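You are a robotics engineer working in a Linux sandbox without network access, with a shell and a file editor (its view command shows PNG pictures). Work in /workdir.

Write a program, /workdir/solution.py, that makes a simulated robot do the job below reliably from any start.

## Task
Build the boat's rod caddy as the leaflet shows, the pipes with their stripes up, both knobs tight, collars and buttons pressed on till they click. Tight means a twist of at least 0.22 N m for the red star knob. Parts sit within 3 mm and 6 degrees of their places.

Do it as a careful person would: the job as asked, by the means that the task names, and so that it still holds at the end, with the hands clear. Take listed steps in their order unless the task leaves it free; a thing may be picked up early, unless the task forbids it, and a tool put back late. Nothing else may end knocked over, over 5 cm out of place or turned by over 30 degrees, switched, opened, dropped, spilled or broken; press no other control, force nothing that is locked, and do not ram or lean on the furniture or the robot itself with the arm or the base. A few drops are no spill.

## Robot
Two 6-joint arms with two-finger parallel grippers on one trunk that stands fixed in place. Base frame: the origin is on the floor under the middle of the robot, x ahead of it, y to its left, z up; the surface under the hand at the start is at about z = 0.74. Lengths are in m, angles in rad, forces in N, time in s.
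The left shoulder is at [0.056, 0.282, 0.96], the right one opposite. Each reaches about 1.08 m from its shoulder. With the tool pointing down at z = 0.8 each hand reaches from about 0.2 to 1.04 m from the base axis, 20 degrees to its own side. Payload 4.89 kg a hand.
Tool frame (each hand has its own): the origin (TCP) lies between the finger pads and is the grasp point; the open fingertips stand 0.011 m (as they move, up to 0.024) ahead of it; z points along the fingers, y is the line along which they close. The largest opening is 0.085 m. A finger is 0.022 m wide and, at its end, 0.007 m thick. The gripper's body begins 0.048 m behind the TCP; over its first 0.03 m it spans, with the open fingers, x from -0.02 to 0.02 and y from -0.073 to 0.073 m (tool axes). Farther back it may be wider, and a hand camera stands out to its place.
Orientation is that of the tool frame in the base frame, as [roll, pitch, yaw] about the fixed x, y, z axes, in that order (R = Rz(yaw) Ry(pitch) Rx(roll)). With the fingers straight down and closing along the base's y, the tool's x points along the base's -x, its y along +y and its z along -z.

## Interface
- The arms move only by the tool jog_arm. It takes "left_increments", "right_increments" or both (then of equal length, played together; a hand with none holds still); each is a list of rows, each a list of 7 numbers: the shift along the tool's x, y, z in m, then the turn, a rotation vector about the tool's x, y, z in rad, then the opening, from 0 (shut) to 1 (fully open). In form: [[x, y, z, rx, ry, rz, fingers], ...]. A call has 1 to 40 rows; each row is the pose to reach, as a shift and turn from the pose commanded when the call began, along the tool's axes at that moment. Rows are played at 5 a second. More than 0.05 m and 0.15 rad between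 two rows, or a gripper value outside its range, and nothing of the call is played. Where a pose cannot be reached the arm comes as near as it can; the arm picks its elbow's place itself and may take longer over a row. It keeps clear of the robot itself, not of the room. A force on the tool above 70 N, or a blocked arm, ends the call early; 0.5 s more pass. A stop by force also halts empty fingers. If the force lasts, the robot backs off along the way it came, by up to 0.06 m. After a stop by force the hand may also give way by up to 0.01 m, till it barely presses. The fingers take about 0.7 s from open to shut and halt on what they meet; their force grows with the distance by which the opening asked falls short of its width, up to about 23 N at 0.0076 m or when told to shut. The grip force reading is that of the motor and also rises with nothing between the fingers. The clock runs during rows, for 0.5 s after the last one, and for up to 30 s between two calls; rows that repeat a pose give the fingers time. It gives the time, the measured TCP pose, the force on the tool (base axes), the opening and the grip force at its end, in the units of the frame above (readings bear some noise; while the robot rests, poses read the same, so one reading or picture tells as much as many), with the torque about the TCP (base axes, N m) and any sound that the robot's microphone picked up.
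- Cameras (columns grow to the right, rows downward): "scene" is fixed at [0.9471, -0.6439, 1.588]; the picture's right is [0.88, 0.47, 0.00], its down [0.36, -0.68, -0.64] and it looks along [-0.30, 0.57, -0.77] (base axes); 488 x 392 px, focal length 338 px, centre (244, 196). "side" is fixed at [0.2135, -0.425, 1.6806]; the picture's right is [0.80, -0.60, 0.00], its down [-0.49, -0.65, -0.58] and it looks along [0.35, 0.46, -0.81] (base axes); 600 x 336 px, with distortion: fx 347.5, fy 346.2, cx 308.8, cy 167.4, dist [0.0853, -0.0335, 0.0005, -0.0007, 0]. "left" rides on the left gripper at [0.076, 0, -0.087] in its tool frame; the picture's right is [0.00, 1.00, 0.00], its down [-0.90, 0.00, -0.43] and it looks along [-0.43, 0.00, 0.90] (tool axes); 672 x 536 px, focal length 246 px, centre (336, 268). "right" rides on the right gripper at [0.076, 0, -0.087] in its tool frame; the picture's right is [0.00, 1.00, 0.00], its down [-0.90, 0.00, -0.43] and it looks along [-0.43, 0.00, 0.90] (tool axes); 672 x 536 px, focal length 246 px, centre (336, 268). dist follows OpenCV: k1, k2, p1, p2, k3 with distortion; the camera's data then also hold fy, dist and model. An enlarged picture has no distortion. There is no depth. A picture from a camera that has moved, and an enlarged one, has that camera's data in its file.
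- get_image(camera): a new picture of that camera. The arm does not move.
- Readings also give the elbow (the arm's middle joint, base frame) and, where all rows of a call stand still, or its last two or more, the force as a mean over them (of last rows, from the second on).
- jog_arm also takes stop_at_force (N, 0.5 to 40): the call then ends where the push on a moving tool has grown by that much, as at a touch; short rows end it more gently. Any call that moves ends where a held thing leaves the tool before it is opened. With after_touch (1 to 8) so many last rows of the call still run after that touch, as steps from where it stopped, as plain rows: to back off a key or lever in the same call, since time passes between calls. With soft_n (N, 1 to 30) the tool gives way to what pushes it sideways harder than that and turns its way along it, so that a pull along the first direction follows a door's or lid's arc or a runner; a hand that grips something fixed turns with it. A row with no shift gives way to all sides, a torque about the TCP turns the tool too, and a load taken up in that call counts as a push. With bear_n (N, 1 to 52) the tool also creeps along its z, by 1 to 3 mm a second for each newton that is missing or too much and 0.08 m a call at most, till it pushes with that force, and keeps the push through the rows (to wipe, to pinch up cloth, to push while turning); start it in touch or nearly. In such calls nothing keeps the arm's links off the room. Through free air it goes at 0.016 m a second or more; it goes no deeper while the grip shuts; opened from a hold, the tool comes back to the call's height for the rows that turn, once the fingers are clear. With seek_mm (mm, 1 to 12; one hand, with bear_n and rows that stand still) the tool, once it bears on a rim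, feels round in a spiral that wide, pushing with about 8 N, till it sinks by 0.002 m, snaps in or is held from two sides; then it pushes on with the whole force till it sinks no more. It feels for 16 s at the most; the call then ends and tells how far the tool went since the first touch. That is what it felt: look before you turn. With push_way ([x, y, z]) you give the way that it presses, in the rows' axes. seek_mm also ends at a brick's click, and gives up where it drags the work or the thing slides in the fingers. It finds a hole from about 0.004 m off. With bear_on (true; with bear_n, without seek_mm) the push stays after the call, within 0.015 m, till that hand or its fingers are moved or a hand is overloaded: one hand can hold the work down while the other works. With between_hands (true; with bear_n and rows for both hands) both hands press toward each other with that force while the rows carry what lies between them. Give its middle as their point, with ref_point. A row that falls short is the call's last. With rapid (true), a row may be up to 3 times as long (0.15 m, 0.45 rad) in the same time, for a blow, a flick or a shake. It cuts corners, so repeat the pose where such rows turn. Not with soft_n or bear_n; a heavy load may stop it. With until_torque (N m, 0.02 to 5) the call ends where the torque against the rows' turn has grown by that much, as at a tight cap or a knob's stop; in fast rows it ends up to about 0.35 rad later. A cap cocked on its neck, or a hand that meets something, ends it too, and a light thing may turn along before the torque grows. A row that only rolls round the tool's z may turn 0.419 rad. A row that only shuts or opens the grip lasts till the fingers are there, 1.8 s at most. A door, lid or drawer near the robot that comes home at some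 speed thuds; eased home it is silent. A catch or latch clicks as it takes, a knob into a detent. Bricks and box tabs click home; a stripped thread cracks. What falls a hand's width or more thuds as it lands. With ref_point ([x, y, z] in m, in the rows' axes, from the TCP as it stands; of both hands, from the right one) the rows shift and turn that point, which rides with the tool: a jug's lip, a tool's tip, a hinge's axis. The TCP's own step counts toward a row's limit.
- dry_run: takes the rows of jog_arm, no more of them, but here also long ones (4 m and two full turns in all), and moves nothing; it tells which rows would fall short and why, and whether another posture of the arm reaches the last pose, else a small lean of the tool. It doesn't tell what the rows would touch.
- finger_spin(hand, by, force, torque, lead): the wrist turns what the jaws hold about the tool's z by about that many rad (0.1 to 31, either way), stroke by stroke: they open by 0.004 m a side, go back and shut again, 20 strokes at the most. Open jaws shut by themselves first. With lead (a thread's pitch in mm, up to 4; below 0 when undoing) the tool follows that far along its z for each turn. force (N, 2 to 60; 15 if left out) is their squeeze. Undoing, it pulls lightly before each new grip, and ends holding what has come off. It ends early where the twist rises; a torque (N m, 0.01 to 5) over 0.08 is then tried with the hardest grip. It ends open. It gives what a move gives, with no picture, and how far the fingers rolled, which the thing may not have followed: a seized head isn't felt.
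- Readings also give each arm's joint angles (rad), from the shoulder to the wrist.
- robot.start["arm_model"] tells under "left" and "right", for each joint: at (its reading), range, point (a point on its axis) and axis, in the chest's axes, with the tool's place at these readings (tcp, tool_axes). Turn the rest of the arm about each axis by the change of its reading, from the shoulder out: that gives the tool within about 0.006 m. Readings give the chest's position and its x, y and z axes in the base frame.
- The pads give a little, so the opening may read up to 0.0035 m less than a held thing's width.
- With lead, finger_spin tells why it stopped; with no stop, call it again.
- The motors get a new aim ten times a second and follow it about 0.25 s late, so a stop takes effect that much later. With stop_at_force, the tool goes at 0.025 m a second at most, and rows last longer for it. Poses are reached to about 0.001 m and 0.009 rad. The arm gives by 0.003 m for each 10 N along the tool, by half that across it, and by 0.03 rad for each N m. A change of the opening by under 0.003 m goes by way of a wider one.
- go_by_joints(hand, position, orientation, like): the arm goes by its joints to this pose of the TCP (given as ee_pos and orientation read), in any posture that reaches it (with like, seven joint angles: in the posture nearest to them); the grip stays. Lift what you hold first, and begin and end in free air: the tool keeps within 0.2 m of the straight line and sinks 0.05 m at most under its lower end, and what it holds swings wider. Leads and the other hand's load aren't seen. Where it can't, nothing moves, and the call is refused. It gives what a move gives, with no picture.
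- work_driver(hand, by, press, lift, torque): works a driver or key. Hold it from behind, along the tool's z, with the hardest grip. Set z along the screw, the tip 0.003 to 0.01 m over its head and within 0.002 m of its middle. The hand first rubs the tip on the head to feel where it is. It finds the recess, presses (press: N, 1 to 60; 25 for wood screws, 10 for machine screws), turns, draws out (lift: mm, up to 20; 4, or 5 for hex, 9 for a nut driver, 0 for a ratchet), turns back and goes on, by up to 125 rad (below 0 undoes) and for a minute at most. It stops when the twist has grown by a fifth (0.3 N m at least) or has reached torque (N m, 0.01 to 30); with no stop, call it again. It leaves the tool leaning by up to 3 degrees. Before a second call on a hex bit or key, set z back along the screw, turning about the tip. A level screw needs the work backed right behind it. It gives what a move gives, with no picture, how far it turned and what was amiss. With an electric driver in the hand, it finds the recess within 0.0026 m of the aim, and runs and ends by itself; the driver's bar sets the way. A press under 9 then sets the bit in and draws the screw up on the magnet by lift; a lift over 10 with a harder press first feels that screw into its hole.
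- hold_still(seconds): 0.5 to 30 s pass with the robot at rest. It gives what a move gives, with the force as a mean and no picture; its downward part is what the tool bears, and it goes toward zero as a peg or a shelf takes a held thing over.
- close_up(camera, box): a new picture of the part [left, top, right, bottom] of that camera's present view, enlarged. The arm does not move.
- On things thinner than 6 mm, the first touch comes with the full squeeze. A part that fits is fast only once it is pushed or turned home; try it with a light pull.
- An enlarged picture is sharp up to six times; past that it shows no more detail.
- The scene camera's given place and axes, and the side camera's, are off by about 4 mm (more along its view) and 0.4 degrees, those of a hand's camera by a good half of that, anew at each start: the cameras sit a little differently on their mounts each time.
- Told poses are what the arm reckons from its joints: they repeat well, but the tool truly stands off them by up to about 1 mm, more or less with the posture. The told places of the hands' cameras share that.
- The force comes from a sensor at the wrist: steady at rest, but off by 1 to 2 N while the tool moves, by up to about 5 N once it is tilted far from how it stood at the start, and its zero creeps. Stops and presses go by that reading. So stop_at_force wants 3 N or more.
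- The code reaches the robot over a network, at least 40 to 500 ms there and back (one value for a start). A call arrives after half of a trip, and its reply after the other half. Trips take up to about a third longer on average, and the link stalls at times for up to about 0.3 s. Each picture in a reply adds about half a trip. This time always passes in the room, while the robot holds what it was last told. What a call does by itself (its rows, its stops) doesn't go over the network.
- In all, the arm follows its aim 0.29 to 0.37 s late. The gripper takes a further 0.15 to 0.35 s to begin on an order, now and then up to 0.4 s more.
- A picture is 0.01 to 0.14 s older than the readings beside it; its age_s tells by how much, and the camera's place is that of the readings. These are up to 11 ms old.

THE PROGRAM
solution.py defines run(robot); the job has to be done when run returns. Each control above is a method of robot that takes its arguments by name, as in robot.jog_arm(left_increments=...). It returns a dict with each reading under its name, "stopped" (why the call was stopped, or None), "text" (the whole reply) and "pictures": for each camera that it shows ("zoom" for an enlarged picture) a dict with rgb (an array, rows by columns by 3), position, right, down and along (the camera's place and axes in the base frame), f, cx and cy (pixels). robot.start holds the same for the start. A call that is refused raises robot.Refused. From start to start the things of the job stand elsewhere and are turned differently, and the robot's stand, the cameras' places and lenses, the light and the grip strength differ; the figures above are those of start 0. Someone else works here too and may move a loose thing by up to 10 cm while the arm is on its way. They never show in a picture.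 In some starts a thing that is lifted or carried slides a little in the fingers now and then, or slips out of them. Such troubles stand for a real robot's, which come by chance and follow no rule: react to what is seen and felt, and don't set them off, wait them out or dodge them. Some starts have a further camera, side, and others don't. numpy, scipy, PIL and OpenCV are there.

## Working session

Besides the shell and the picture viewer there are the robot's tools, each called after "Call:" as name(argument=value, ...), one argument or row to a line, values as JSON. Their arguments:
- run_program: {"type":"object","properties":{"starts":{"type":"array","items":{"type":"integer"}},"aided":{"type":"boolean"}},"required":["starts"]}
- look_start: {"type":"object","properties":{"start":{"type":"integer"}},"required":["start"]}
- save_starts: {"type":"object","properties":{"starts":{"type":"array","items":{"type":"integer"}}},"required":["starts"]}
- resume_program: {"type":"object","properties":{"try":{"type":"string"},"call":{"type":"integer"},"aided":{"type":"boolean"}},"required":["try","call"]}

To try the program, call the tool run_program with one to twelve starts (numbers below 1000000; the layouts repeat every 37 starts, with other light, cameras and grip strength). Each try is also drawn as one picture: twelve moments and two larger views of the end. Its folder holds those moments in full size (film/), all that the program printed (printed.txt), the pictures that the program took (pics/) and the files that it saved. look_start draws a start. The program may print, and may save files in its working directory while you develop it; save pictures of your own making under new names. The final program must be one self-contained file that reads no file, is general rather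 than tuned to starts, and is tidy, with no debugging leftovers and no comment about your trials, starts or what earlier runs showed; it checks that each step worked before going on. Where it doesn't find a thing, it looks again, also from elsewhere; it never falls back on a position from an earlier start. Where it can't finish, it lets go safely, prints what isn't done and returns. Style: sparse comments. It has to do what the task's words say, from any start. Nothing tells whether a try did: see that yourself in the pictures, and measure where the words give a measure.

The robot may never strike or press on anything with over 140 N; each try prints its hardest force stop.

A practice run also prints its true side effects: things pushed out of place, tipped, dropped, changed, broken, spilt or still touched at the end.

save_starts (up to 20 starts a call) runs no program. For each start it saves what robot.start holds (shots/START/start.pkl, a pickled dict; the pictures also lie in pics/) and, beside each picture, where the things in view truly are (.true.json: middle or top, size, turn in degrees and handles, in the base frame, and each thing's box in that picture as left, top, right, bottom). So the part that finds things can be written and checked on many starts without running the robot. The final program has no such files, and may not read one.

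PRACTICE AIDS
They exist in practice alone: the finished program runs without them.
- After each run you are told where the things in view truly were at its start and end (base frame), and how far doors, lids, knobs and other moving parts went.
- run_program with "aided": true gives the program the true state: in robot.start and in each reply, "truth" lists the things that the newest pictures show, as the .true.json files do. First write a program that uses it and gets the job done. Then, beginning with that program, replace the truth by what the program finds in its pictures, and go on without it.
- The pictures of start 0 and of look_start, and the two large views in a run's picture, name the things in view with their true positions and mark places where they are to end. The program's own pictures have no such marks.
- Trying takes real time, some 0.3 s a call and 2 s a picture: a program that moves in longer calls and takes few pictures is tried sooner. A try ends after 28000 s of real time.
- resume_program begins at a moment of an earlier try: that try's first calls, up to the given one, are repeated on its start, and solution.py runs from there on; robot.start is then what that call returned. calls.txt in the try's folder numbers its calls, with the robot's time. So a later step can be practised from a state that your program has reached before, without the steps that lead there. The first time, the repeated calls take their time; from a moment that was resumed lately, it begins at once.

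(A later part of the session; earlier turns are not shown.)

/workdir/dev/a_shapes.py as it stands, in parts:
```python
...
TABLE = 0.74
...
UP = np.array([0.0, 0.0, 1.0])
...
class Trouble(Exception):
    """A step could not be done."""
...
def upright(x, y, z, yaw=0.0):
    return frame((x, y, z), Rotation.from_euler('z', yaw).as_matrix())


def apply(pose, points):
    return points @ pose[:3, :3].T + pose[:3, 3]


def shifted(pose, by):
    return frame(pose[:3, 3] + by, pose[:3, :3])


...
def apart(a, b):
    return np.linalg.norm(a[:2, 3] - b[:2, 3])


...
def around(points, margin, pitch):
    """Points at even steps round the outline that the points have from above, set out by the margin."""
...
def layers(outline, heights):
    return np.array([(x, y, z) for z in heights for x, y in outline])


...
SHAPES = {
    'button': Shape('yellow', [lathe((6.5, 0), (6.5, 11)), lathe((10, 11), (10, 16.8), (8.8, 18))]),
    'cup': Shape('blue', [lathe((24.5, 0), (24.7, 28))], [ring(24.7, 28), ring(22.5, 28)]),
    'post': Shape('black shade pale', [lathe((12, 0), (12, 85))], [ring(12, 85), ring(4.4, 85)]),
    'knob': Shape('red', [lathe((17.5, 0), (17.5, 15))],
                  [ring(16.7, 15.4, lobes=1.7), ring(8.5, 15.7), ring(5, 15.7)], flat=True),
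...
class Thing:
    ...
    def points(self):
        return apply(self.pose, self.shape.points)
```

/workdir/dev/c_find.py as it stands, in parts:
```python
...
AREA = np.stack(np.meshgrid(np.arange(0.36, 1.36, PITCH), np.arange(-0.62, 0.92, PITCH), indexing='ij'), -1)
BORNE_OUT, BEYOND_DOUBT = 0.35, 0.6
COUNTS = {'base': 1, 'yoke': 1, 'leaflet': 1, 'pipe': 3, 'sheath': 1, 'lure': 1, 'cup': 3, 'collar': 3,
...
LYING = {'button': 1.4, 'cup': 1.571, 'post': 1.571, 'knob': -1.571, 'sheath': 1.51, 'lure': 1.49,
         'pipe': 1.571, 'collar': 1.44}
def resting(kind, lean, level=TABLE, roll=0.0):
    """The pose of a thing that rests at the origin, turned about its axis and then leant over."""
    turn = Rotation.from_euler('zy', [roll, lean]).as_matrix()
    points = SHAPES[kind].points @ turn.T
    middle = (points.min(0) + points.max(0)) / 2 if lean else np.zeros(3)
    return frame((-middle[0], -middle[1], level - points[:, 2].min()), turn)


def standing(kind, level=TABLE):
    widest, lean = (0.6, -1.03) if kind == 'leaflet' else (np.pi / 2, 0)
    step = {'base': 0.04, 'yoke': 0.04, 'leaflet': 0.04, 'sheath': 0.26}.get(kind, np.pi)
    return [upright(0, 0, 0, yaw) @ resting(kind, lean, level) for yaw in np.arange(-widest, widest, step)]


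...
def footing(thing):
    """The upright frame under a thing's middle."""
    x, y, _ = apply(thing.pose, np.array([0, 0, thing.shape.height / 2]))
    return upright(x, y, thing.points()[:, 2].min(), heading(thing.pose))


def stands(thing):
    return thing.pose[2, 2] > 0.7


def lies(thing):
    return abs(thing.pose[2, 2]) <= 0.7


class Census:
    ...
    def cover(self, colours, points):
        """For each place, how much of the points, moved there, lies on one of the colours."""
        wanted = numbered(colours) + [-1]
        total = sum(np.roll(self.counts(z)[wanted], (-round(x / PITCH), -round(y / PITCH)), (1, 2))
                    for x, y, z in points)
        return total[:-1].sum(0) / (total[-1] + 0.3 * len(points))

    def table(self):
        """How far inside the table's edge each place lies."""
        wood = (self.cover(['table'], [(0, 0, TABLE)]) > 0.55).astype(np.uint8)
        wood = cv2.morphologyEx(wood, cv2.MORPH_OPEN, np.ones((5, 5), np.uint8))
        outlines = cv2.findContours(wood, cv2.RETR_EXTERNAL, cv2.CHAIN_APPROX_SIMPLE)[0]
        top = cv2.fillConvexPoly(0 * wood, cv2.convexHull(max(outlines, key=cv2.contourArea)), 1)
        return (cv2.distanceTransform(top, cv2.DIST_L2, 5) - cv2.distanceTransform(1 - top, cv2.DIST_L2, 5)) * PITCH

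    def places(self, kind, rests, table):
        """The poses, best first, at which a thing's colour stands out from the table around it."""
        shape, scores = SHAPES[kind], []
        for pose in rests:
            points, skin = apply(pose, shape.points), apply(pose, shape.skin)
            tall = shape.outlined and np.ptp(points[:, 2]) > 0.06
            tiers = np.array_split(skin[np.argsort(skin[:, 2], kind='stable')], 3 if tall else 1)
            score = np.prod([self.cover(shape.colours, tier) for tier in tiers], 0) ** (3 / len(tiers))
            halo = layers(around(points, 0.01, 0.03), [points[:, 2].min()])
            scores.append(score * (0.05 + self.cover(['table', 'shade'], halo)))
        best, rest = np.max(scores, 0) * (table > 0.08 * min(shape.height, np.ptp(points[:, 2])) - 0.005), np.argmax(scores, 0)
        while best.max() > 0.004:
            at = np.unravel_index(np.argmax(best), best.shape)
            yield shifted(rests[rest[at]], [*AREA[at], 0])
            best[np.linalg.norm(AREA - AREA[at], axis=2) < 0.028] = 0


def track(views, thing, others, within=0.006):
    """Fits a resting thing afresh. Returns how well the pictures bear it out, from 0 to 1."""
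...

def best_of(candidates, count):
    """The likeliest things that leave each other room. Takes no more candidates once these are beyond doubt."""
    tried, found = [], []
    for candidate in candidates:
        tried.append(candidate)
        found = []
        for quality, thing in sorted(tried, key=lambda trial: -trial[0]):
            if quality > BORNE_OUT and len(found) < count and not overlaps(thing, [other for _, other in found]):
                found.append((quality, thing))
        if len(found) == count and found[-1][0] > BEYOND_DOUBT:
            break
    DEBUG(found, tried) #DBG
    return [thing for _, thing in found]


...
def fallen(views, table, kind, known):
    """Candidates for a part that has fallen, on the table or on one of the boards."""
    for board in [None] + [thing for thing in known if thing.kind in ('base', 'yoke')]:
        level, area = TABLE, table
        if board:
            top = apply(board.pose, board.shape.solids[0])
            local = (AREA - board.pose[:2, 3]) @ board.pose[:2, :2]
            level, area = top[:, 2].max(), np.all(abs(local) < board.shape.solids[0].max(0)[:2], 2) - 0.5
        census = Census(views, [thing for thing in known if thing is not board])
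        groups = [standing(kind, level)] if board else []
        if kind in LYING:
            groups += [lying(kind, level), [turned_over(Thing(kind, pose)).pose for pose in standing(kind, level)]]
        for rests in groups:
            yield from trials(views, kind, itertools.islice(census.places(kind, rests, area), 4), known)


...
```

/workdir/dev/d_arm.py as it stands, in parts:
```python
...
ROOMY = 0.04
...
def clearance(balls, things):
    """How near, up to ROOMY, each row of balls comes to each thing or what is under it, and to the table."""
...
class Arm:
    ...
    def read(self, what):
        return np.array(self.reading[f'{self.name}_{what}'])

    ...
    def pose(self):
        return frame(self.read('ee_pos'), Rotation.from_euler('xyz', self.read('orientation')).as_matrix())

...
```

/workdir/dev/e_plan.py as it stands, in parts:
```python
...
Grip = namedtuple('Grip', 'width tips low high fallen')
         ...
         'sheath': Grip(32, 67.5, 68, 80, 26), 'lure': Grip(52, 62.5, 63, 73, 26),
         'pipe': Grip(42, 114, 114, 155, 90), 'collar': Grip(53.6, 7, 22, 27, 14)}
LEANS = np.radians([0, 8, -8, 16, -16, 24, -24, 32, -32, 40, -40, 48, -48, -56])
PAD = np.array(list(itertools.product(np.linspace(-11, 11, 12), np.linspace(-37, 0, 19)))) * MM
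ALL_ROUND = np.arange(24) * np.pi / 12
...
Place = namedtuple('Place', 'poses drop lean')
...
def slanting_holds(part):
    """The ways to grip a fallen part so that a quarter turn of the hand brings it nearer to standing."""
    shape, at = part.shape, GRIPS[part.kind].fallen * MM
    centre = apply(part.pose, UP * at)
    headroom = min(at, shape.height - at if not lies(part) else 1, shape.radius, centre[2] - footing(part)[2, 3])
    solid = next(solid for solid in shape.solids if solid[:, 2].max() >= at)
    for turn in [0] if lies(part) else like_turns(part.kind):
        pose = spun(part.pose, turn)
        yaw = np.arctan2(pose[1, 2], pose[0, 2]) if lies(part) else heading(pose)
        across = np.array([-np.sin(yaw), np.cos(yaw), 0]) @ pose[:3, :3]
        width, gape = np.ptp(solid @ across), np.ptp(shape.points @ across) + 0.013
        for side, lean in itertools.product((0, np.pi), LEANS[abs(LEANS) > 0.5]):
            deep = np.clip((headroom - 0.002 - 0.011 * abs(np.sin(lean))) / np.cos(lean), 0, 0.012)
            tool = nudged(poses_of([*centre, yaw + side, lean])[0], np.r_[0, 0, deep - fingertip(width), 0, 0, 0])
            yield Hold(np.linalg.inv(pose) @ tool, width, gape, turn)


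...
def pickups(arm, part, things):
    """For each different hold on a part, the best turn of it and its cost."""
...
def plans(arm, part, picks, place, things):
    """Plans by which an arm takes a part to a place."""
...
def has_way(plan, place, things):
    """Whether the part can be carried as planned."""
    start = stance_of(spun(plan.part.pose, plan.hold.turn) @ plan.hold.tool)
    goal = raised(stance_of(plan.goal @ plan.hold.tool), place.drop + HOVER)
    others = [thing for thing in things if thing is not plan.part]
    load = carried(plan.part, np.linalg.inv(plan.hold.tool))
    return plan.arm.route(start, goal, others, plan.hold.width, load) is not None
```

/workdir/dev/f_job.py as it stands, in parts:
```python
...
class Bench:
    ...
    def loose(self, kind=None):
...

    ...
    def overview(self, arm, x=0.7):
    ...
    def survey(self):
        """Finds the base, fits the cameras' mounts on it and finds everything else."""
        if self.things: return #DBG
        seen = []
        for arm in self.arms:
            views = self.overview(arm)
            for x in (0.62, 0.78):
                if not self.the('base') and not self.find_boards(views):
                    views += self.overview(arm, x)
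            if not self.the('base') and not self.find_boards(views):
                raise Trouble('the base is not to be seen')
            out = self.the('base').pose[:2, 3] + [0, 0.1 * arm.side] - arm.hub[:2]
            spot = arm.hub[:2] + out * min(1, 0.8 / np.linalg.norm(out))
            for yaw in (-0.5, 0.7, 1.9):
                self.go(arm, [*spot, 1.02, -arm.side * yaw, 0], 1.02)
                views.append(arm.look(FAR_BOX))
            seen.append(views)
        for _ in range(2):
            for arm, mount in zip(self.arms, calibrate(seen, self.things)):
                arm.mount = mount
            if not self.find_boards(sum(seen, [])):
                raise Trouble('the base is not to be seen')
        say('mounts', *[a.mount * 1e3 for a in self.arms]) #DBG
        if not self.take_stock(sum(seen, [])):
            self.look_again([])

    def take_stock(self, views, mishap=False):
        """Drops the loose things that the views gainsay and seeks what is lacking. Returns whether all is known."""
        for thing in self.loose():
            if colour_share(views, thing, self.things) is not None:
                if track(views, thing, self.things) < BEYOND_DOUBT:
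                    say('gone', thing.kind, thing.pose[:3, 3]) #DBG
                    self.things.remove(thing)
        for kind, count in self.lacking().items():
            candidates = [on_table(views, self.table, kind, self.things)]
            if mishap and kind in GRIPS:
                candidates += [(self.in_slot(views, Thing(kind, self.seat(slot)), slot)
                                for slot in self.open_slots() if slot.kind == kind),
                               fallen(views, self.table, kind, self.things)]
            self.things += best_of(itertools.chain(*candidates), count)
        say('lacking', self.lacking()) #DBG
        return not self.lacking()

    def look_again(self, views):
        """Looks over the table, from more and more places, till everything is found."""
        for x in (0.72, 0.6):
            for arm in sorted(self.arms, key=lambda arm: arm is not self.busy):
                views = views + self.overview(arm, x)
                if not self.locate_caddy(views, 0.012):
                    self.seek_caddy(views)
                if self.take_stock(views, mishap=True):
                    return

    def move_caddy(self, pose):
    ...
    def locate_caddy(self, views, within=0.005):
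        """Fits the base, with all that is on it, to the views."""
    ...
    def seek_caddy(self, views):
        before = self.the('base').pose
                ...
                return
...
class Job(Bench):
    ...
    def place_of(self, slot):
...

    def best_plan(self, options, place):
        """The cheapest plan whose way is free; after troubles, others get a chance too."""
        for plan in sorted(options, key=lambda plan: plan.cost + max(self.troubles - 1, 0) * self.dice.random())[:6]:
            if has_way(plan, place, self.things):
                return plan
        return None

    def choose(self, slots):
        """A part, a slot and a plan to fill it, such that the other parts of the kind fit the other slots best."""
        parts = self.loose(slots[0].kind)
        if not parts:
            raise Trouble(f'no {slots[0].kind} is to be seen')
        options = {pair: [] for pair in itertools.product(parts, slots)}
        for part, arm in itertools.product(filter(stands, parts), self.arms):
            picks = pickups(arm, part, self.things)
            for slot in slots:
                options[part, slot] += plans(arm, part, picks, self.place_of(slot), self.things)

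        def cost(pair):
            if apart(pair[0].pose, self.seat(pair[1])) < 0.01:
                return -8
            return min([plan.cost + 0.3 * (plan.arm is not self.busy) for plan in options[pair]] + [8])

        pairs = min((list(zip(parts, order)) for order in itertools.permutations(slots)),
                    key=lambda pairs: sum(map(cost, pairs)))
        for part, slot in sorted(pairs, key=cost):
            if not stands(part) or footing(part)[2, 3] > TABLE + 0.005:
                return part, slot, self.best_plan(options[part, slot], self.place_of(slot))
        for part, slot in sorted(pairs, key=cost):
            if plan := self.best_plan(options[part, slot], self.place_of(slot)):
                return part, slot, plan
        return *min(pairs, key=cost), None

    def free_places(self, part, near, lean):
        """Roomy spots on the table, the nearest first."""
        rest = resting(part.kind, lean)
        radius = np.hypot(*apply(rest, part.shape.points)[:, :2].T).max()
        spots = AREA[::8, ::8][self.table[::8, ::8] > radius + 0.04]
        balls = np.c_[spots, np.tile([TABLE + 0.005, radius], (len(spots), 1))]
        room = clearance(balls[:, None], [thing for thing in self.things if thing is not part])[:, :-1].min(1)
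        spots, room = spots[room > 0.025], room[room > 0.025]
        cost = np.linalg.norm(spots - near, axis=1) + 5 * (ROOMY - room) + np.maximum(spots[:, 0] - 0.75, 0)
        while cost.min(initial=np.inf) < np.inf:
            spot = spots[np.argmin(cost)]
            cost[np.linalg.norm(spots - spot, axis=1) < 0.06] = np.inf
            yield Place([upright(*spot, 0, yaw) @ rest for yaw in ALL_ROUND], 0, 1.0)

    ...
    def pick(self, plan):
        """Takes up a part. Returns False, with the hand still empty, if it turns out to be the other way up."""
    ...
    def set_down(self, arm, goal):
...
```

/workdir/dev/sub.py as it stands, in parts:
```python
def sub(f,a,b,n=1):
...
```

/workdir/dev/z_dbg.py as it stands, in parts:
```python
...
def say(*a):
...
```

```bash
cd /workdir; sed -n 260,600p dev/f_job.py; cat dev/z_dbg.py dev/scenario.py dev/build.py dev/nt.py dev/stat.py dev/lg.sh
```

```text
    def make_way(self, part, slot):
        """Sets a part down where it can be fitted from, or else moves aside what hems it or its slot in."""
        seat = self.seat(slot)

        def handy(moved, things):
            return any((picks := pickups(arm, moved, things))
                       and (not stands(moved) or plans(arm, moved, picks, self.place_of(slot), things))
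                       for arm in self.arms)

        def distance(thing, things=None):
            return min(apart(thing.pose, part.pose), apart(thing.pose, seat))

        if self.relocate(part, (seat if stands(part) else footing(part))[:2, 3], handy):
            return
        if not stands(part) and self.relocate(part, seat[:2, 3], lambda moved, things: True):
            return
        for other in sorted(self.loose(), key=distance)[:6]:
            if other is not part and other.kind != 'yoke':
                if self.relocate(other, other.pose[:2, 3], lambda moved, things: distance(moved) > 0.17):
                    return
        raise Trouble(f'the {part.kind} can not be reached')

    # ------------------------------------------------------------ handling

    def clear_of(self, part, stance, by):
        """The stance raised till the fingertips are well above the part, as far as the arm reaches."""
        rise = part.points()[:, 2].max() + by + 0.027 - stance[2]
        return raised(stance, min(max(rise, 0.03), self.busy.ceiling(stance)))

    def wary_look(self, arm, box):
        view = arm.look(box)
        if self.troubles < 3 and changed(view, self.things, self.loose(), self.table):
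            note(view, 'changed', self) #DBG
            raise Trouble('something has been moved')
        return view

    def pick(self, plan):
        """Takes up a part. Returns False, with the hand still empty, if it turns out to be the other way up."""
        arm, part, hold = plan.arm, plan.part, plan.hold
        self.use(arm)
        arm.asked = arm.gape = hold.gape
        low = self.clear_of(part, stance_of(spun(part.pose, hold.turn) @ hold.tool), 0.03)
        rise = min(ABOVE_ALL - low[2], arm.ceiling(low))
        self.go(arm, raised(low, max(rise, 0)))
        if rise > 0:
            self.wary_look(arm, WHOLE_BOX)
            if not arm.creep(poses_of(low)[0]):
                raise Trouble(f'the hand met something over the {part.kind}')
        view = self.wary_look(arm, box_for(part.kind))
        before = part.pose #DBG
        if part.kind not in ('post', 'yoke') and (turned := lies_other_way(view, part, self.things)):
            say('TROUBLE other way up', part.kind) #DBG
            part.pose = turned.pose
            return False
        quality = track([view], part, self.things)
        note(view, 'above', self, q=quality, d=step_between(before, part.pose) * 1e3) #DBG
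        if quality < BORNE_OUT:
            self.things.remove(part)
            raise Trouble(f'the {part.kind} is no longer there')
        part.pose = arm.origin = spun(part.pose, hold.turn)
        tool = part.pose @ hold.tool
        arm.settle(shifted(tool, UP * (low[2] - tool[2, 3])), MM, 2)
        if not arm.creep(tool):
            raise Trouble(f'the fingers met something on the way to the {part.kind}')
        arm.fingers(0)
        say('   gripped', arm.opening, arm.read('grasp_force'), step_between(tool, arm.pose) * 1e3) #DBG
        if abs(arm.opening - hold.width) > 0.0045:
            raise Trouble(f'the {part.kind} is not well in the fingers')
        arm.held, arm.width = part, arm.opening
        arm.in_hand = np.linalg.inv(nudged(hold.tool, step_between(tool, arm.pose) * [1, 0, 1, 0, 1, 0]))
        if not arm.play([shifted(arm.aim, UP * rise) for rise in (0.002, 0.005, 0.009, 0.013)], stop_at_force=15):
            self.release(arm)
            raise Trouble(f'the {part.kind} is stuck')
        return True

    def release(self, arm):
        """Lets go and rises clear."""
        part, arm.held = arm.held, None
        arm.fingers(arm.gape - 0.004 * (part.kind != 'yoke'))
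        arm.aim = arm.pose
        above = poses_of(self.clear_of(part, stance_of(arm.pose), 0.025))[0]
        arm.play([shifted(arm.aim, UP * 0.003)] + arm.line(above, 0.015)[1:] + [above])

    def lower(self, arm, to, force, slow_at=()):
        """Lowers the held part till its foot is at a height or it meets something, slowly near the given heights."""
        foot = (arm.aim @ arm.in_hand)[2, 3]
        heights = [foot]
        while heights[-1] > to:
            slow = any(-0.003 < heights[-1] - height < 0.007 for height in (to + 0.002, *slow_at))
            heights.append(max(heights[-1] - (0.001 if slow else 0.005), to))
        arm.play([shifted(arm.aim, UP * (height - foot)) for height in heights[1:] + heights[-1:]], stop_at_force=force)
        say('   lowered', round((arm.held.pose[2, 3] - to) * 1e3, 1), arm.read('wrist_force'), arm.read('moment'), bool(arm.reading['stopped']), arm.clicked) #DBG

    def set_down(self, arm, goal):
        part = arm.held
        self.go(arm, raised(stance_of(goal @ np.linalg.inv(arm.in_hand)), HOVER + 0.006), 0)
        self.see_held(arm, arm.look(box_for(part.kind)))
        arm.settle(shifted(goal, UP * 0.008) @ np.linalg.inv(arm.in_hand), MM, 1)
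        self.lower(arm, goal[2, 3] - 0.005, 3)
        self.release(arm)
        part.pose = goal

    def see_held(self, arm, view):
        """Fits how the part lies in the fingers: as it was taken, unless the picture shows that it has slid."""
        part = arm.held
        before = arm.pose @ arm.in_hand
        pivot = upright(*arm.pose[:3, 3], heading(arm.pose))
        turn = 0 if like_turns(part.kind) is ALL_ROUND else 0.02
        near, best = grid((0.002, 0.0004), (0.0008, 0.0004)), (0, before)
        for steps, tilt in ((near, 0), (near, 0.02), (grid((0.01, 0.0005), z=(0.018, 0.001), pitch=(0.21, 0.03)), 0.02)):
            part.pose = before
            search([view], [part], self.things, pivot, steps)
            quality = refine([view], [part], self.things, pivot, (0.002, 0.0006, 0.0005, tilt / 2, tilt, turn))
            say('      stage', quality) #DBG
            if quality > max(best[0] + 0.1, BORNE_OUT):
                best = quality, part.pose
            if best[0] > 0.75:
                break
        part.pose = best[1]
        arm.in_hand = np.linalg.inv(arm.pose) @ part.pose
        note(view, 'held', self, q=best[0], d=step_between(pivot, part.pose @ np.linalg.inv(before) @ pivot) * 1e3) #DBG

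    def aim_for(self, arm, slot):
        """Looks at the held part and its slot. Returns the pose in which it is to end."""
        view = arm.look(box_for(slot.kind))
        if not self.locate_caddy([view]):
            raise Trouble('the caddy is not where it was')
        self.see_held(arm, view)
        seat = self.seat(slot)
        if slot.kind == 'collar':
            pipe = next(part for other, part in self.fitted.items() if other.kind == 'pipe' and other.y == slot.y)
            refine([view], [pipe], self.things, pipe.pose, (0.0003, 0.0003, 0, 0.005, 0.005, 0))
            seat = shifted(seat, (apply(pipe.pose, UP * pipe.shape.height) - seat[:3, 3]) * [1, 1, 0])
        return spun(seat, heading(arm.held.pose) - heading(seat) if slot.kind == 'knob'
                    else nearest_turn(slot.kind, arm.held.pose, seat))

    def insert(self, arm, slot):
        """Brings the held part into its slot, feeling about where it meets a rim."""
        part, drop = arm.held, (slot.entry - slot.z) * MM
        seat = self.aim_for(arm, slot)
        rims = [seat[2, 3] + drop] + [seat[2, 3] + 0.0235] * (slot.kind == 'pipe')
        slack = {'button': 0.006, 'collar': 0.008, 'knob': drop + 0.002}.get(slot.kind, 0.003)
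        height = drop + 0.004
        for attempt, offset in enumerate(FEELING):
            goal = shifted(seat, [*offset, height])
            if height < drop - 0.02:
                # Already in the upper hole: swing the foot about it.
                swing = np.r_[0, 0, 0, offset[1], -offset[0], 0] / (drop - height)
                goal = move_about(frame(seat[:3, 3] + UP * (drop - 0.006)), swing) @ shifted(seat, UP * height)
            arm.settle(goal @ np.linalg.inv(arm.in_hand))
            say('   settled', step_between(goal, part.pose) * 1e3) #DBG
            self.lower(arm, seat[2, 3] - 0.002, 5 if slot.kind == 'knob' else 11, rims)
            height = part.pose[2, 3] - seat[2, 3]
            if height < slack:
                return
            height += 0.003
            if attempt in (0, 4):
                arm.play([shifted(arm.aim, UP * 0.003)] * 2)
                seat = self.aim_for(arm, slot)
        raise Trouble(f'the {slot.kind} does not go in')

    def press(self, arm, depth, force):
        arm.play([shifted(arm.aim, -UP * down) for down in np.arange(0.0007, depth, 0.0007)], stop_at_force=force)
        say('   pressed', arm.pose[2, 3] * 1e3, arm.read('wrist_force'), arm.clicked) #DBG

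    def press_home(self, arm, part):
        """Presses on a part's top with the fingertips."""
        arm.asked = opening = 0.045 if part.kind == 'collar' else 0.004
        top = apply(part.pose, UP * part.shape.height)
        tools = poses_of([[*top[:2], top[2] + fingertip(opening) + 0.006, yaw, 0] for yaw in ALL_ROUND])
        costs = awkwardness(arm, tools, 0.02, [thing for thing in self.things if thing is not part], opening)
        if costs.min() < np.inf:
            tool = tools[np.argmin(costs + 0.1 * abs(wrap(ALL_ROUND - heading(arm.pose))))]
            self.go(arm, raised(stance_of(tool), 0.014), 0)
            arm.settle(tool, MM / 2, 2)
            self.press(arm, 0.027, 40)
            arm.aim = arm.pose
            arm.play(arm.line(poses_of(self.clear_of(part, stance_of(tool), 0.025))[0], 0.015))

    def tighten(self, arm, zero):
        """Turns on in small steps till the wrist bears the twist. Returns the greatest twist that it felt."""
        twist = 0
        for _ in range(20):
            arm.turn(0.1, 0.06)
            twist = max(twist, arm.read('moment')[2] - zero)
            say('   tighten', arm.roll, zero, arm.read('moment'), arm.read('wrist_force'), arm.opening) #DBG
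            if twist > TIGHT:
                arm.turn(0.1, 0.06)
                break
        return twist

    def screw(self, arm, slot):
        """Runs the held knob down its stud with a light grip and tightens it. Returns whether it is tight."""
        knob, lobe, tight = arm.held, np.pi / 5, False
        left, arm.held = knob.pose[2, 3] - self.seat(slot)[2, 3], None
        for _ in range(16):
            first = arm.roll
            free = arm.turn(2.9 - first, until_torque=0.12)
            say('   stroke', round(arm.roll - first, 2), arm.pose[:3, 3] * 1e3, arm.read('wrist_force'), arm.read('moment'), arm.opening, free) #DBG
            sunk = np.clip((arm.roll - first) / (2 * np.pi) * THREAD_LEAD, 0, max(left, 0))
            left -= sunk
            arm.fingers(arm.width + 0.009)
            arm.turn(-((arm.roll + 2.9) // lobe) * lobe)
            arm.play([shifted(arm.aim, -UP * sunk)])
            zero = arm.read('moment')[2]
            arm.fingers(arm.width - 0.003 if free else 0)
            if tight := not free and self.tighten(arm, zero) > TIGHT_ENOUGH:
                break
        arm.held = knob
        return tight

    def is_seated(self, views, part, slot):
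        quality, _ = self.in_slot(views, part, slot)
        error = part.pose[:3, 3] - self.seat(slot)[:3, 3]
        note(views[-1], 'seated', self, q=quality, d=error * 1e3) #DBG
        return quality > 0.4 and np.hypot(*error[:2]) < 0.0025 and abs(error[2]) < 0.004

    def fit(self, slot, plan):
        arm, part = plan.arm, plan.part
        say(f'== {slot.kind} {slot.y} {arm.name} cost {plan.cost:.2f}', stance_of(spun(part.pose, plan.hold.turn) @ plan.hold.tool), stance_of(plan.goal @ plan.hold.tool)[3:]) #DBG
        if not self.pick(plan):
            return
        self.go(arm, raised(stance_of(plan.goal @ np.linalg.inv(arm.in_hand)), self.place_of(slot).drop + HOVER), 0)
        arm.clicked, clicks = False, slot.kind in ('button', 'collar')
        self.insert(arm, slot)
        if clicks and not arm.clicked:
            self.press(arm, 0.012, 20 if slot.kind == 'button' else 12)
        fast = slot.kind != 'knob' or self.screw(arm, slot)
        self.release(arm)
        for _ in range(2):
            if clicks and not arm.clicked:
                self.press_home(arm, part)
        view = arm.look(box_for(slot.kind))
        self.locate_caddy([view])
        seated = self.is_seated([view], part, slot)
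        say('   RESULT', arm.clicked if clicks else fast, seated) #DBG
        if not (arm.clicked if clicks else fast and seated):
            raise Trouble(f'the {slot.kind} is not home')
        part.pose = spun(self.seat(slot), heading(part.pose) - heading(self.seat(slot)))
        self.fitted[slot], self.troubles = part, 0

    def empty_hand(self):
        """Puts back what the working hand holds, and raises it."""
        arm = self.busy
        arm.aim = arm.pose
        if arm.held:
            try:
                if not arm.creep(shifted(arm.aim, UP * min(0.03, arm.ceiling(stance_of(arm.pose)))), 15):
                    raise Trouble(f'the {arm.held.kind} is stuck')
                self.set_down(arm, arm.origin)
            except Trouble:
                if arm.held:
                    arm.aim = arm.pose
                    self.lower(arm, TABLE - 0.005, 3)
                    self.release(arm)
        elif arm.gape:
            arm.fingers(min(arm.opening + 0.012, max(arm.gape, arm.opening)))
        arm.aim = arm.pose
        arm.play(arm.line(shifted(arm.aim, UP * min(0.08, arm.ceiling(stance_of(arm.pose))))))

    def build(self):
        self.survey()
        scenario(self) #DBG
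        mishap = False
        for _ in range(70):
            if not self.open_slots():
                return
            try:
                if mishap:
                    self.empty_hand()
                    self.look_again([self.busy.look(WHOLE_BOX)])
                    mishap = False
                checkpoint(self) #DBG
                part, slot, plan = self.choose(self.open_slots())
                if plan:
                    self.fit(slot, plan)
                else:
                    self.make_way(part, slot)
            except Trouble as trouble:
                say('TROUBLE', trouble) #DBG
                self.troubles, mishap = self.troubles + 1, True
                if self.troubles > 6:
                    raise

    def inspect(self):
        """Looks the caddy over. Returns the slots whose parts are not there."""
        arm, views = self.busy, []
        arm.asked, (x, y, _) = WIDEST, self.the('base').pose[:3, 3]
        for aside in (0.1, -0.1):
            self.go(arm, [x - 0.14, y + aside * arm.side, 1.05, 0, 0.1], 1.05)
            views.append(arm.look(FAR_BOX))
        self.locate_caddy(views, 0.012)
        shares = {slot: colour_share(views, part, self.things, 0.2) for slot, part in self.fitted.items()}
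        say('inspect', [(s.kind, v and round(v, 2)) for s, v in shares.items()]) #DBG
        return [slot for slot, share in shares.items() if share is not None and share < 0.25]

    def finish(self):
        """Lets go, looks the work over, takes the hands away and tells what is not done."""
        undone = [slot for step in STEPS for slot in step if slot not in self.fitted]
        try:
            if undone and self.busy:
                self.empty_hand()
            if self.fitted:
                undone += self.inspect()
            if self.busy:
                self.park(self.busy)
        except Trouble as trouble:
            print('While clearing away:', trouble)
        if undone:
            print('Not done:', ', '.join(f'{slot.kind} at {slot.y:+g} mm' for slot in undone))


def run(robot):
    robot = Traced(robot) #DBG
    job = Job(robot)
    job = restore(job, robot) #DBG
    try:
        job.build()
    except Trouble as trouble:
        print('Stopped:', trouble)
    finally: #DBG
        dump() #DBG
    job.finish()
    dump() #DBG


import pickle, time as _time
np.set_printoptions(precision=2, suppress=True, linewidth=200)
_LOG, _TXT, _ROBOT = [], [], [None]
def DEBUG(found, tried):
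    say('   best_of', len(tried), [(t.kind, round(q, 2), np.round(footing(t)[:3, 3], 3).tolist(), round(t.pose[2, 2], 1)) for q, t in found], 'next', np.array(sorted([q for q, t in tried], reverse=True)[len(found):len(found) + 2]))
def DEBUG2(t, s): say('   support', t.kind, round(t.pose[2, 2], 1), np.array(s))
def say(*a):
    line = f"#{_ROBOT[0].n} " + ' '.join(str(np.round(x, 4)) if isinstance(x, float) else str(x) for x in a)
    _TXT.append(line)
    open('log.txt', 'a').write(line + '\n')
def note(view, tag, job, **k):
    _LOG.append(dict(n=view.n, tag=tag, cam=view.camera, f=view.f, centre=view.centre, tool=view.tool, opening=job.busy.opening,
                     things=[(t.kind, t.pose.copy()) for t in job.things], held=job.things.index(job.busy.held) if job.busy.held in job.things else None))
    say('   ' + tag, *[f'{a}={np.round(b, 2)}' for a, b in k.items()])
def checkpoint(job):
    st = dict(things=[(t.kind, t.pose) for t in job.things], fitted={tuple(s): job.things.index(t) for s, t in job.fitted.items()},
              table=job.table, busy=job.arms.index(job.busy), arms=[(a.aim, a.asked, a.mount, a.table_colour) for a in job.arms])
    pickle.dump(st, open(f'state_{_ROBOT[0].n}.pkl', 'wb')); say('checkpoint', 't', job.busy.reading['t'])
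def restore(job, robot):
    _ROBOT[0] = robot
    if RESUME:
        import base64, zlib
        st = pickle.loads(zlib.decompress(base64.b64decode(RESUME)))
        job.things = [Thing(*t) for t in st['things']]; job.fitted = {next(s for step in STEPS for s in step if (s.kind, s.y) == (k[0], k[2])): job.things[i] for k, i in st['fitted'].items()}
        job.table = st['table'].astype(np.float32); job.busy = job.arms[st['busy']]
        for a, v in zip(job.arms, st['arms']): a.aim, a.asked, a.mount, a.table_colour = v
    return job
def dump():
    pickle.dump(_LOG, open('notes.pkl', 'wb'))
class Traced:
    def __init__(self, robot): self.r, self.start, self.n = robot, robot.start, RESUME_AT
    def __getattr__(self, name):
        if name == 'Refused': return self.r.Refused
        def call(**k):
            r = getattr(self.r, name)(**k); self.n += 1
            h = 'left' if 'left_increments' in k or k.get('camera', k.get('hand')) == 'left' else 'right'
            rows = k.get(h + '_increments'); o = {a: b for a, b in k.items() if 'increments' not in a and a != 'box'}
            line = f"{self.n} t{r.get('t')} {name} {h[0]} {o or ''}"
            if rows:
                line += f" n{len(rows)} {np.round(np.array(rows[-1]) * [1e3, 1e3, 1e3, 1, 1, 1, 85], 2)} -> {np.round(np.array(r[h + '_ee_pos']) * 1e3, 1)} F{r[h + '_wrist_force']} M{r[h + '_moment']} w{r[h + '_grip_width']} g{r[h + '_grasp_force']}"
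            line += ' '.join([''] + [l for l in r['text'].split('\n') if l.startswith('heard')] + [str(r['stopped'] or '')[:110]])
            open('trace.txt', 'a').write(line + '\n')
            return r
        return call
def tip(job, part, lean):
    global holds
    old, holds = holds, slanting_holds
    try:
        picks = [(arm, pickups(arm, part, job.things)) for arm in job.arms]
        for place in itertools.islice(job.free_places(part, footing(part)[:2, 3], lean), 25):
            plan = job.best_plan([p for arm, some in picks for p in plans(arm, part, some, place, job.things)], place)
            if plan:
                say('TIP', part.kind, lean, plan.arm.name, plan.cost, plan.goal[:3, 3])
                if job.pick(plan): job.set_down(plan.arm, plan.goal)
                note(plan.arm.look(NEAR_BOX), 'tipped', job)
                return True
        say('TIP no plan', part.kind)
    finally:
        holds = old
def drop(job, part, k):
    seat = job.the('base').pose
    picks = [(arm, pickups(arm, part, job.things)) for arm in job.arms]
    for place in itertools.islice(job.free_places(part, np.array([0.8, part.pose[1, 3]]), 0), 25):
        plan = job.best_plan([p for arm, some in picks for p in plans(arm, part, some, place, job.things)], place)
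        if plan:
            say('DROP', part.kind, plan.arm.name, plan.goal[:3, 3])
            job.pick(plan); arm = plan.arm
            s = stance_of(plan.goal @ plan.hold.tool) + [0, 0, 0.12, 0, 0]
            if k is not None: s[:2] = apply(seat, np.array([0.01, k, 0]))[:2]; s[2] += 0.02
            else: s[4] += 0.6 if s[4] < 0.1 else -0.6
            job.go(arm, s, 0); arm.held = None; arm.fingers(WIDEST); job.things.remove(part)
            return
def scenario(job):
    mode = int(round((job.the('base').pose[1, 3] - 0.042) / 0.05))
    kinds = {0: ['post', 'button', 'collar', 'pipe', 'cup', 'sheath', 'lure'], 1: ['knob', 'cup', 'collar', 'button', 'pipe'], 2: ['pipe', 'post', 'lure', 'cup'], 3: ['knob', 'collar', 'sheath', 'button', 'post']}[mode]
    def guard(f):
        try: f()
        except Trouble as t:
            say('TROUBLE', t); job.empty_hand(); job.look_again([job.busy.look(WHOLE_BOX)])
    for kind in kinds:
        def one():
            part = min(filter(stands, job.loose(kind)), key=lambda p: abs(p.pose[0, 3] - 0.7))
            if mode < 2:
                if tip(job, part, LYING[kind]) and mode == 1: tip(job, part, np.pi)
            else:
                drop(job, part, {'knob': -0.12, 'post': -0.09}.get(kind) if mode == 3 else None)
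                job.look_again([job.busy.look(WHOLE_BOX)])
        guard(one)
    say('TRUE', [(t.kind, np.round(footing(t)[:3, 3], 3).tolist(), round(t.pose[2, 2], 1)) for t in job.things if not stands(t)])
    checkpoint(job)
    if mode < 2:
        job.things = [t for t in job.things if stands(t) or t.kind == 'leaflet']
        job.look_again([])
    checkpoint(job)
    for _ in range(16):
        odd = [t for t in job.loose() if not stands(t) or footing(t)[2, 3] > TABLE + 0.005]
        if not odd: break
        guard(lambda: job.make_way(odd[0], next(s for step in STEPS for s in step if s.kind == odd[0].kind)))
        checkpoint(job)
    dump(); raise SystemExit
"""python3 dev/build.py [final | runs/X CALL]"""
import sys,glob,pickle,base64,zlib,re
s=''.join(open(f).read() for f in sorted(glob.glob('/workdir/dev/[a-h]_*.py')))
if sys.argv[1:]==['final']:
    s=''.join(l for l in s.splitlines(True) if '#DBG' not in l)
else:
    r=None
    if len(sys.argv)>2:
        st=pickle.load(open(f'{sys.argv[1]}/state_{sys.argv[2]}.pkl','rb')); st['table']=st['table'].astype('float16'); r=base64.b64encode(zlib.compress(pickle.dumps(st))).decode()
    s+=open('/workdir/dev/z_dbg.py').read()+open('/workdir/dev/scenario.py').read()+f'RESUME = {r!r}\nRESUME_AT = {sys.argv[2] if r else 0}\n'
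open('/workdir/solution.py','w').write(s); compile(s,'s','exec')
exec(open('/workdir/dev/dv.py').read())
import json
from PIL import Image
def notes(run): return pickle.load(open(f'/workdir/runs/{run}/notes.pkl','rb'))
def pics(run):
    c=sorted(glob.glob(f'/workdir/runs/{run}/pics/*zoom*.png'),key=lambda f:int(os.path.basename(f).split('_')[0]))
    calls=[int(l.split()[0]) for l in open(f'/workdir/runs/{run}/calls.txt') if 'close_up' in l]
    return dict(zip(calls[-len(c):],c))
def nview(run,e,table=None):
    rgb=np.array(Image.open(pics(run)[e['n']]).convert('RGB')); c=e['cam']
    v=View(dict(rgb=rgb,position=c[:3,3],right=c[:3,0],down=c[:3,1],along=c[:3,2],f=e['f'],cx=e['centre'][0]+.5,cy=e['centre'][1]+.5),e['tool'],e['opening']); v.raw=rgb
    if table is not None: v.name_colours(table)
    return v,[Thing(*t) for t in e['things']]
def raw(run,n,gam=0.7): return (255*(np.array(Image.open(pics(run)[n]).convert('RGB'))/255.)**gam).astype(np.uint8)
def save(ims,name,cols=3):
    h=max(i.shape[0] for i in ims); w=max(i.shape[1] for i in ims); rows=-(-len(ims)//cols)
    o=np.zeros((rows*h,min(cols,len(ims))*w,3),np.uint8)
    for k,i in enumerate(ims): o[k//cols*h:k//cols*h+i.shape[0],k%cols*w:k%cols*w+i.shape[1]]=i
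    Image.fromarray(o).save(f'/workdir/{name}')
import re
CAM=frame((0.076,0,-0.087),Rotation.from_matrix(np.array([[0,1,0],[-0.9,0,-0.4347],[-0.4347,0,0.9]]).T).as_matrix())
def state(run,n=None):
    ns=sorted(int(f.split('_')[-1][:-4]) for f in glob.glob(f'/workdir/runs/{run}/state_*.pkl'))
    n=max([k for k in ns if n is None or k<=n] or ns[:1]); return pickle.load(open(f'/workdir/runs/{run}/state_{n}.pkl','rb'))
def tview(run,n):
    st=state(run); f=pics(run)[n]; j=json.load(open(f.replace('.png','.json'))); j['rgb']=np.array(Image.open(f).convert('RGB'))
    tr=[l for l in open(f'/workdir/runs/{run}/trace.txt') if int(l.split()[0])<=n]; a=0 if 'left' in tr[-1] else 1
    w=[float(re.search(r' w([0-9.]+)',l)[1]) for l in tr if ' jog_arm '+'lr'[a] in l][-1]
    v=View(j,np.eye(4),w,st['arms'][a][2]); v.tool=v.told@np.linalg.inv(CAM); v.raw=j['rgb']; v.name_colours(st['arms'][a][3]); v.n=n; return v
def things_at(run,n): return [Thing(*t) for t in [e for e in notes(run) if e['n']<=n][-1]['things']]
class Fake:
    start={h+k:v for h in('left','right') for k,v in(('_ee_pos',[.5,0,1]),('_orientation',[3.14,0,3.14]),('_grip_width',.085))}
say=note=lambda *a,**k:0
def job_at(run,n):
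    st=state(run,n); job=Job(Fake()); job.things=[Thing(*t) for t in st['things']]; job.table=st['table']; job.busy=job.arms[st['busy']]
    job.fitted={Slot(*k):job.things[i] for k,i in st['fitted'].items()}; return job
"""python3 dev/stat.py RUNPREFIX: one line per start: attempts per part (. = first go), flags"""
import sys,glob,re,os
for d in sorted(glob.glob(f'/workdir/runs/{sys.argv[1]}_*'),key=lambda d:int(d.split('start')[1])):
    L=open(d+'/log.txt').read().split('\n'); out=[]; ev=[]; k=None
    for l in L:
        if ' == ' in l: k=l.split()[2]; n=0
        if 'lowered' in l and k: n+=1
        if 'RESULT' in l:
            bad='False' in l
            if n>1 or bad: out.append(f"{k}{l.split()[0]}x{n}"+('!'+l.split('RESULT')[1].replace('alse','').replace('rue','').replace(' ','') if bad else ''))
            k=None
        if 'TROUBLE' in l or 'relocate' in l or ' found ' in l: ev.append(re.sub(r'\s+',' ',l.replace('TROUBLE ',''))[:75]); k=None
    T=open(d+'/trace.txt').read(); F=[max(abs(float(x)) for x in m.split(',')) for m in re.findall(r'F\[([^\]]*)\]',T)]
    print(os.path.basename(d),'fits',sum('RESULT' in l for l in L),'snaps',T.count('snap'),'thud',T.count('thud'),'maxF',max(F),' '.join(out)); [print('     ',e) for e in ev]
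    p=open(d+'/printed.txt').read().strip()
    if 'Not' in p or 'Error' in p: print('     PRINTED',p[-400:])
# lg.sh RUN FROMPATTERN
awk "/$2/{p=1} p" /workdir/runs/$1/log.txt | grep -vE "checkpoint|stage|caddy q|lowered|support|lacking \{\}|settled|stroke|tighten" | sed 's/ *d=.*//; s/\(gripped [0-9.]*\).*/\1/; s/np.float64//g' | cut -c1-${3:-190} | awk '/^#[0-9]+    (above|gripped|held|tipped|seated|RESULT|pressed)/{$1=""; printf " |%s",$0; next} {printf "\n%s",$0}'; echo
```

```bash
cd /workdir; cp dev/scenario.py dev/scenario_tip.txt; echo 'def scenario(job): pass' > dev/scenario.py; cat dev/sub.py; cat > /tmp/p.py <<'EOF'
exec(open('/workdir/dev/sub.py').read())
c,e,f='c_find.py','e_plan.py','f_job.py'
sub(c,"BORNE_OUT, BEYOND_DOUBT = 0.35, 0.6","BORNE_OUT, LIKELY, BEYOND_DOUBT = 0.35, 0.52, 0.6")
sub(c,'''    def places(self, kind, rests, table):
        """The poses, best first, at which a thing's colour stands out from the table around it."""
        shape, scores = SHAPES[kind], []
''','''    def places(self, kind, rests, area, ground='table'):
        """The poses within an area, best first, at which a thing's colour stands out from the ground around it."""
        shape, scores = SHAPES[kind], []
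        colours = [colour for colour in shape.colours if colour != ground] or shape.colours
''')
sub(c,'''self.cover(shape.colours, tier) for tier in tiers], 0) ** (3 / len(tiers))
            halo = layers(around(points, 0.01, 0.03), [points[:, 2].min()])
            scores.append(score * (0.05 + self.cover(['table', 'shade'], halo)))
        best, rest = np.max(scores, 0) * (table > 0.08 * min(shape.height, np.ptp(points[:, 2])) - 0.005), np.argmax(scores, 0)
''','''self.cover(colours, tier) for tier in tiers], 0) ** (3 / len(tiers))
            halo = layers(around(points, 0.01, 0.03), [points[:, 2].min()])
            scores.append(score * (0.05 + self.cover([ground, 'shade'], halo)))
        border = 0.08 * min(shape.height, np.ptp(points[:, 2])) - 0.005
        best, rest = np.max(scores, 0) * (area > border), np.argmax(scores, 0)
''')
sub(c,"def best_of(candidates, count):","def best_of(candidates, count, least=BORNE_OUT):")
sub(c,"if quality > BORNE_OUT and len(found) < count and","if quality > least and len(found) < count and")
sub(c,'''        level, area = TABLE, table
        if board:
            top = apply(board.pose, board.shape.solids[0])
            local = (AREA - board.pose[:2, 3]) @ board.pose[:2, :2]
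            level, area = top[:, 2].max(), np.all(abs(local) < board.shape.solids[0].max(0)[:2], 2) - 0.5
''','''        level, area, ground = TABLE, table, 'table'
        if board:
            plate, local = board.shape.solids[0], (AREA - board.pose[:2, 3]) @ board.pose[:2, :2]
            level, ground = apply(board.pose, plate)[:, 2].max(), 'pale'
            area = np.all(abs(local) < plate.max(0)[:2], 2) - 0.5
''')
sub(c,"itertools.islice(census.places(kind, rests, area), 4), known)","itertools.islice(census.places(kind, rests, area, ground), 6), known)")

sub(e,"'collar': Grip(53.6, 7, 22, 27, 14)}","'collar': Grip(53.6, 7, 22, 27, 17)}")
sub(e,"48, -48, -56])","48, -48, -56, -63])")
sub(e,'''"""The ways to grip a fallen part so that a quarter turn of the hand brings it nearer to standing."""''','''"""The ways to grip a fallen part; from a slant, a quarter turn of the hand brings it nearer to standing."""''')
sub(e,"itertools.product((0, np.pi), LEANS[abs(LEANS) > 0.5]):","itertools.product((0, np.pi), LEANS):")

sub(f,'''        if not self.take_stock(sum(seen, [])):''','''        if not self.take_stock(sum(seen, []), LIKELY):''')
sub(f,"def take_stock(self, views, mishap=False):","def take_stock(self, views, least, mishap=False):")
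sub(f,"if track(views, thing, self.things) < BEYOND_DOUBT:","if track(views, thing, self.things) < LIKELY:")
sub(f,"best_of(itertools.chain(*candidates), count)","best_of(itertools.chain(*candidates), count, least)")
sub(f,'''        for x in (0.72, 0.6):
            for arm in sorted(self.arms, key=lambda arm: arm is not self.busy):
                views = views + self.overview(arm, x)
                if not self.locate_caddy(views, 0.012):
                    self.seek_caddy(views)
                if self.take_stock(views, mishap=True):
                    return
''','''        near, far = sorted(self.arms, key=lambda arm: arm is not self.busy)
        for arm, x, least in ((near, 0.72, BEYOND_DOUBT), (far, 0.72, BEYOND_DOUBT), (far, 0.58, LIKELY),
                              (near, 0.58, BORNE_OUT)):
            views = views + self.overview(arm, x)
            if not self.locate_caddy(views, 0.012):
                self.seek_caddy(views)
            if self.take_stock(views, least, mishap=True):
                return
''')
a=open('/workdir/dev/'+f).read()
i,j=a.index("    def free_places("),a.index("    # ------------------------------------------------------------ handling")
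a=a[:i]+'''    def free_places(self, part, rest, near):
        """Places at roomy spots on the table, the nearest first, for a part that is to rest in the given way."""
        radius = np.hypot(*apply(rest, part.shape.points)[:, :2].T).max()
        spots = AREA[::8, ::8][self.table[::8, ::8] > radius + 0.04]
        balls = np.c_[spots, np.tile([TABLE + 0.005, radius], (len(spots), 1))]
        room = clearance(balls[:, None], [thing for thing in self.things if thing is not part])[:, :-1].min(1)
        spots, room = spots[room > 0.025], room[room > 0.025]
        cost = np.linalg.norm(spots - near, axis=1) + 5 * (ROOMY - room) + np.maximum(spots[:, 0] - 0.75, 0)
        while cost.min(initial=np.inf) < np.inf:
            spot = spots[np.argmin(cost)]
            cost[np.linalg.norm(spots - spot, axis=1) < 0.06] = np.inf
            for yaws in [ALL_ROUND] if rest[2, 2] > 0.7 else ALL_ROUND[::3, None]:
                yield Place([upright(*spot, 0, yaw) @ rest for yaw in yaws], 0, 1.15)

    def moves(self, part, rest, near, things):
        """Plans that set a part down on the table, the nearest first."""
        picks = [(arm, pickups(arm, part, things)) for arm in self.arms]
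        count = (25 if rest[2, 2] > 0.7 else 100) * any(some for _, some in picks)
        for place in itertools.islice(self.free_places(part, rest, near), count):
            options = [plan for arm, some in picks for plan in plans(arm, part, some, place, things)]
            if plan := self.best_plan(options, place, things):
                yield plan

    def is_handy(self, part, slot, things):
        """Whether a part that stands can be fitted from where it is, or one that lies can be stood up."""
        if not stands(part):
            return any(self.moves(part, resting(part.kind, 0), footing(part)[:2, 3], things))
        return any(plans(arm, part, pickups(arm, part, things), self.place_of(slot), things) for arm in self.arms)

    def ways_out(self, part, slot):
        """Plans that stand a part up or bring it to where it is handier, then such as move aside what is near."""
        seat, here, on_foot = self.seat(slot), footing(part), resting(part.kind, 0)

        def after(plan):
            moved = Thing(part.kind, plan.goal)
            return moved, slot, [moved if thing is part else thing for thing in self.things]

        def distance(pose):
            return min(apart(pose, here), apart(pose, seat))

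        if stands(part):
            yield from (plan for plan in self.moves(part, on_foot, seat[:2, 3], self.things)
                        if self.is_handy(*after(plan)))
        else:
            on_side = resting(part.kind, LYING[part.kind])
            if lies(part):
                on_side = shifted(np.linalg.inv(here) @ part.pose, UP * TABLE)
                yield from self.moves(part, on_foot, here[:2, 3], self.things)
            yield from (plan for plan in self.moves(part, on_side, here[:2, 3], self.things)
                        if self.is_handy(*after(plan)))
        for other in sorted(filter(stands, self.loose()), key=lambda other: distance(other.pose)):
            if other is not part and other.kind != 'yoke' and distance(other.pose) < 0.15:
                yield from (plan for plan in self.moves(other, resting(other.kind, 0), other.pose[:2, 3], self.things)
                            if distance(plan.goal) > 0.17)

    def make_way(self, part, slot):
        plan = next(self.ways_out(part, slot), None)
        if plan is None:
            raise Trouble(f'the {part.kind} can not be reached')
        say('relocate', plan.part.kind, round(plan.part.pose[2, 2], 1), round(plan.goal[2, 2], 1), plan.part.pose[:2, 3], plan.goal[:2, 3], plan.arm.name, plan.cost) #DBG
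        if self.pick(plan):
            self.set_down(plan.arm, plan.goal)

'''+a[j:]
open('/workdir/dev/'+f,'w').write(a)
sub(f,"def best_plan(self, options, place):","def best_plan(self, options, place, things):")
sub(f,"if has_way(plan, place, self.things):","if has_way(plan, place, things):")
sub(f,"return part, slot, self.best_plan(options[part, slot], self.place_of(slot))","return part, slot, self.best_plan(options[part, slot], self.place_of(slot), self.things)")
sub(f,"if plan := self.best_plan(options[part, slot], self.place_of(slot)):","if plan := self.best_plan(options[part, slot], self.place_of(slot), self.things):")
EOF
python3 /tmp/p.py; python3 dev/build.py; cat dev/dv.py | head -20; ls runs | tr '\n' ' '; nproc
```

```text
def sub(f,a,b,n=1):
    f='/workdir/dev/'+f; s=open(f).read(); assert a in s,(f,a); open(f,'w').write(s.replace(a,b,n))
import sys,pickle,os,numpy as np,cv2
sys.path.insert(0,'/workdir/dev')
from mont import montage
import glob
exec(''.join(open(f).read() for f in sorted(glob.glob('/workdir/dev/[a-h]_*.py'))))
np.set_printoptions(precision=2,suppress=True,linewidth=170)
def mkview(e,mount=np.zeros(6)):
    h=e['cam'];st=e['st']
    v=View(e['pic'],frame(st[h+'_ee_pos'],Rotation.from_euler('xyz',st[h+'_orientation']).as_matrix()),st[h+'_grip_width'],mount); v.raw=e['pic']['rgb']; return v
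def ld(r): return pickle.load(open(glob.glob(f'/workdir/runs/{r}_*/log.pkl')[0],'rb'))
def draw(v,things,others=(),S=2,crop=None,gam=0.6,hand=False):
    im=cv2.resize((255*(v.raw/255.)**gam).astype(np.uint8),None,fx=S,fy=S,interpolation=cv2.INTER_CUBIC)
    for t in things:
        loc,n=v.edges(t,list(others)+list(things))
        for p in (v.project(loc)+0.5)*S-0.5: cv2.circle(im,tuple(int(round(a)) for a in p),1,(255,0,255) if t.kind!='base' else (0,255,255),-1)
    if hand is not False:
        for s in v.hand.solids:
            px=((v.project(apply(v.tool if hand is True else hand,s))+0.5)*S).astype(np.int32); cv2.polylines(im,[cv2.convexHull(px)],True,(0,255,0),1)
    if crop:
        t=things[0]; c=((v.project(apply(t.pose,np.array([0,0,t.shape.height*0.6])))+0.5)*S).astype(int); c=np.clip(c,crop,np.array(im.shape[1::-1])-crop)
002_start0 003_start0 004_start0 005_start0 006_start0 007_start0 008_start0 009_start0 010_start0 011_start0 012_start0 013_start0 014_start0 014_start1 014_start10 014_start12 014_start14 014_start15 014_start19 014_start2 014_start3 014_start5 014_start6 014_start8 015_start0 016_start1 016_start2 016_start3 016_start5 017_start1 018_start0 018_start1 018_start2 018_start3 2
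```

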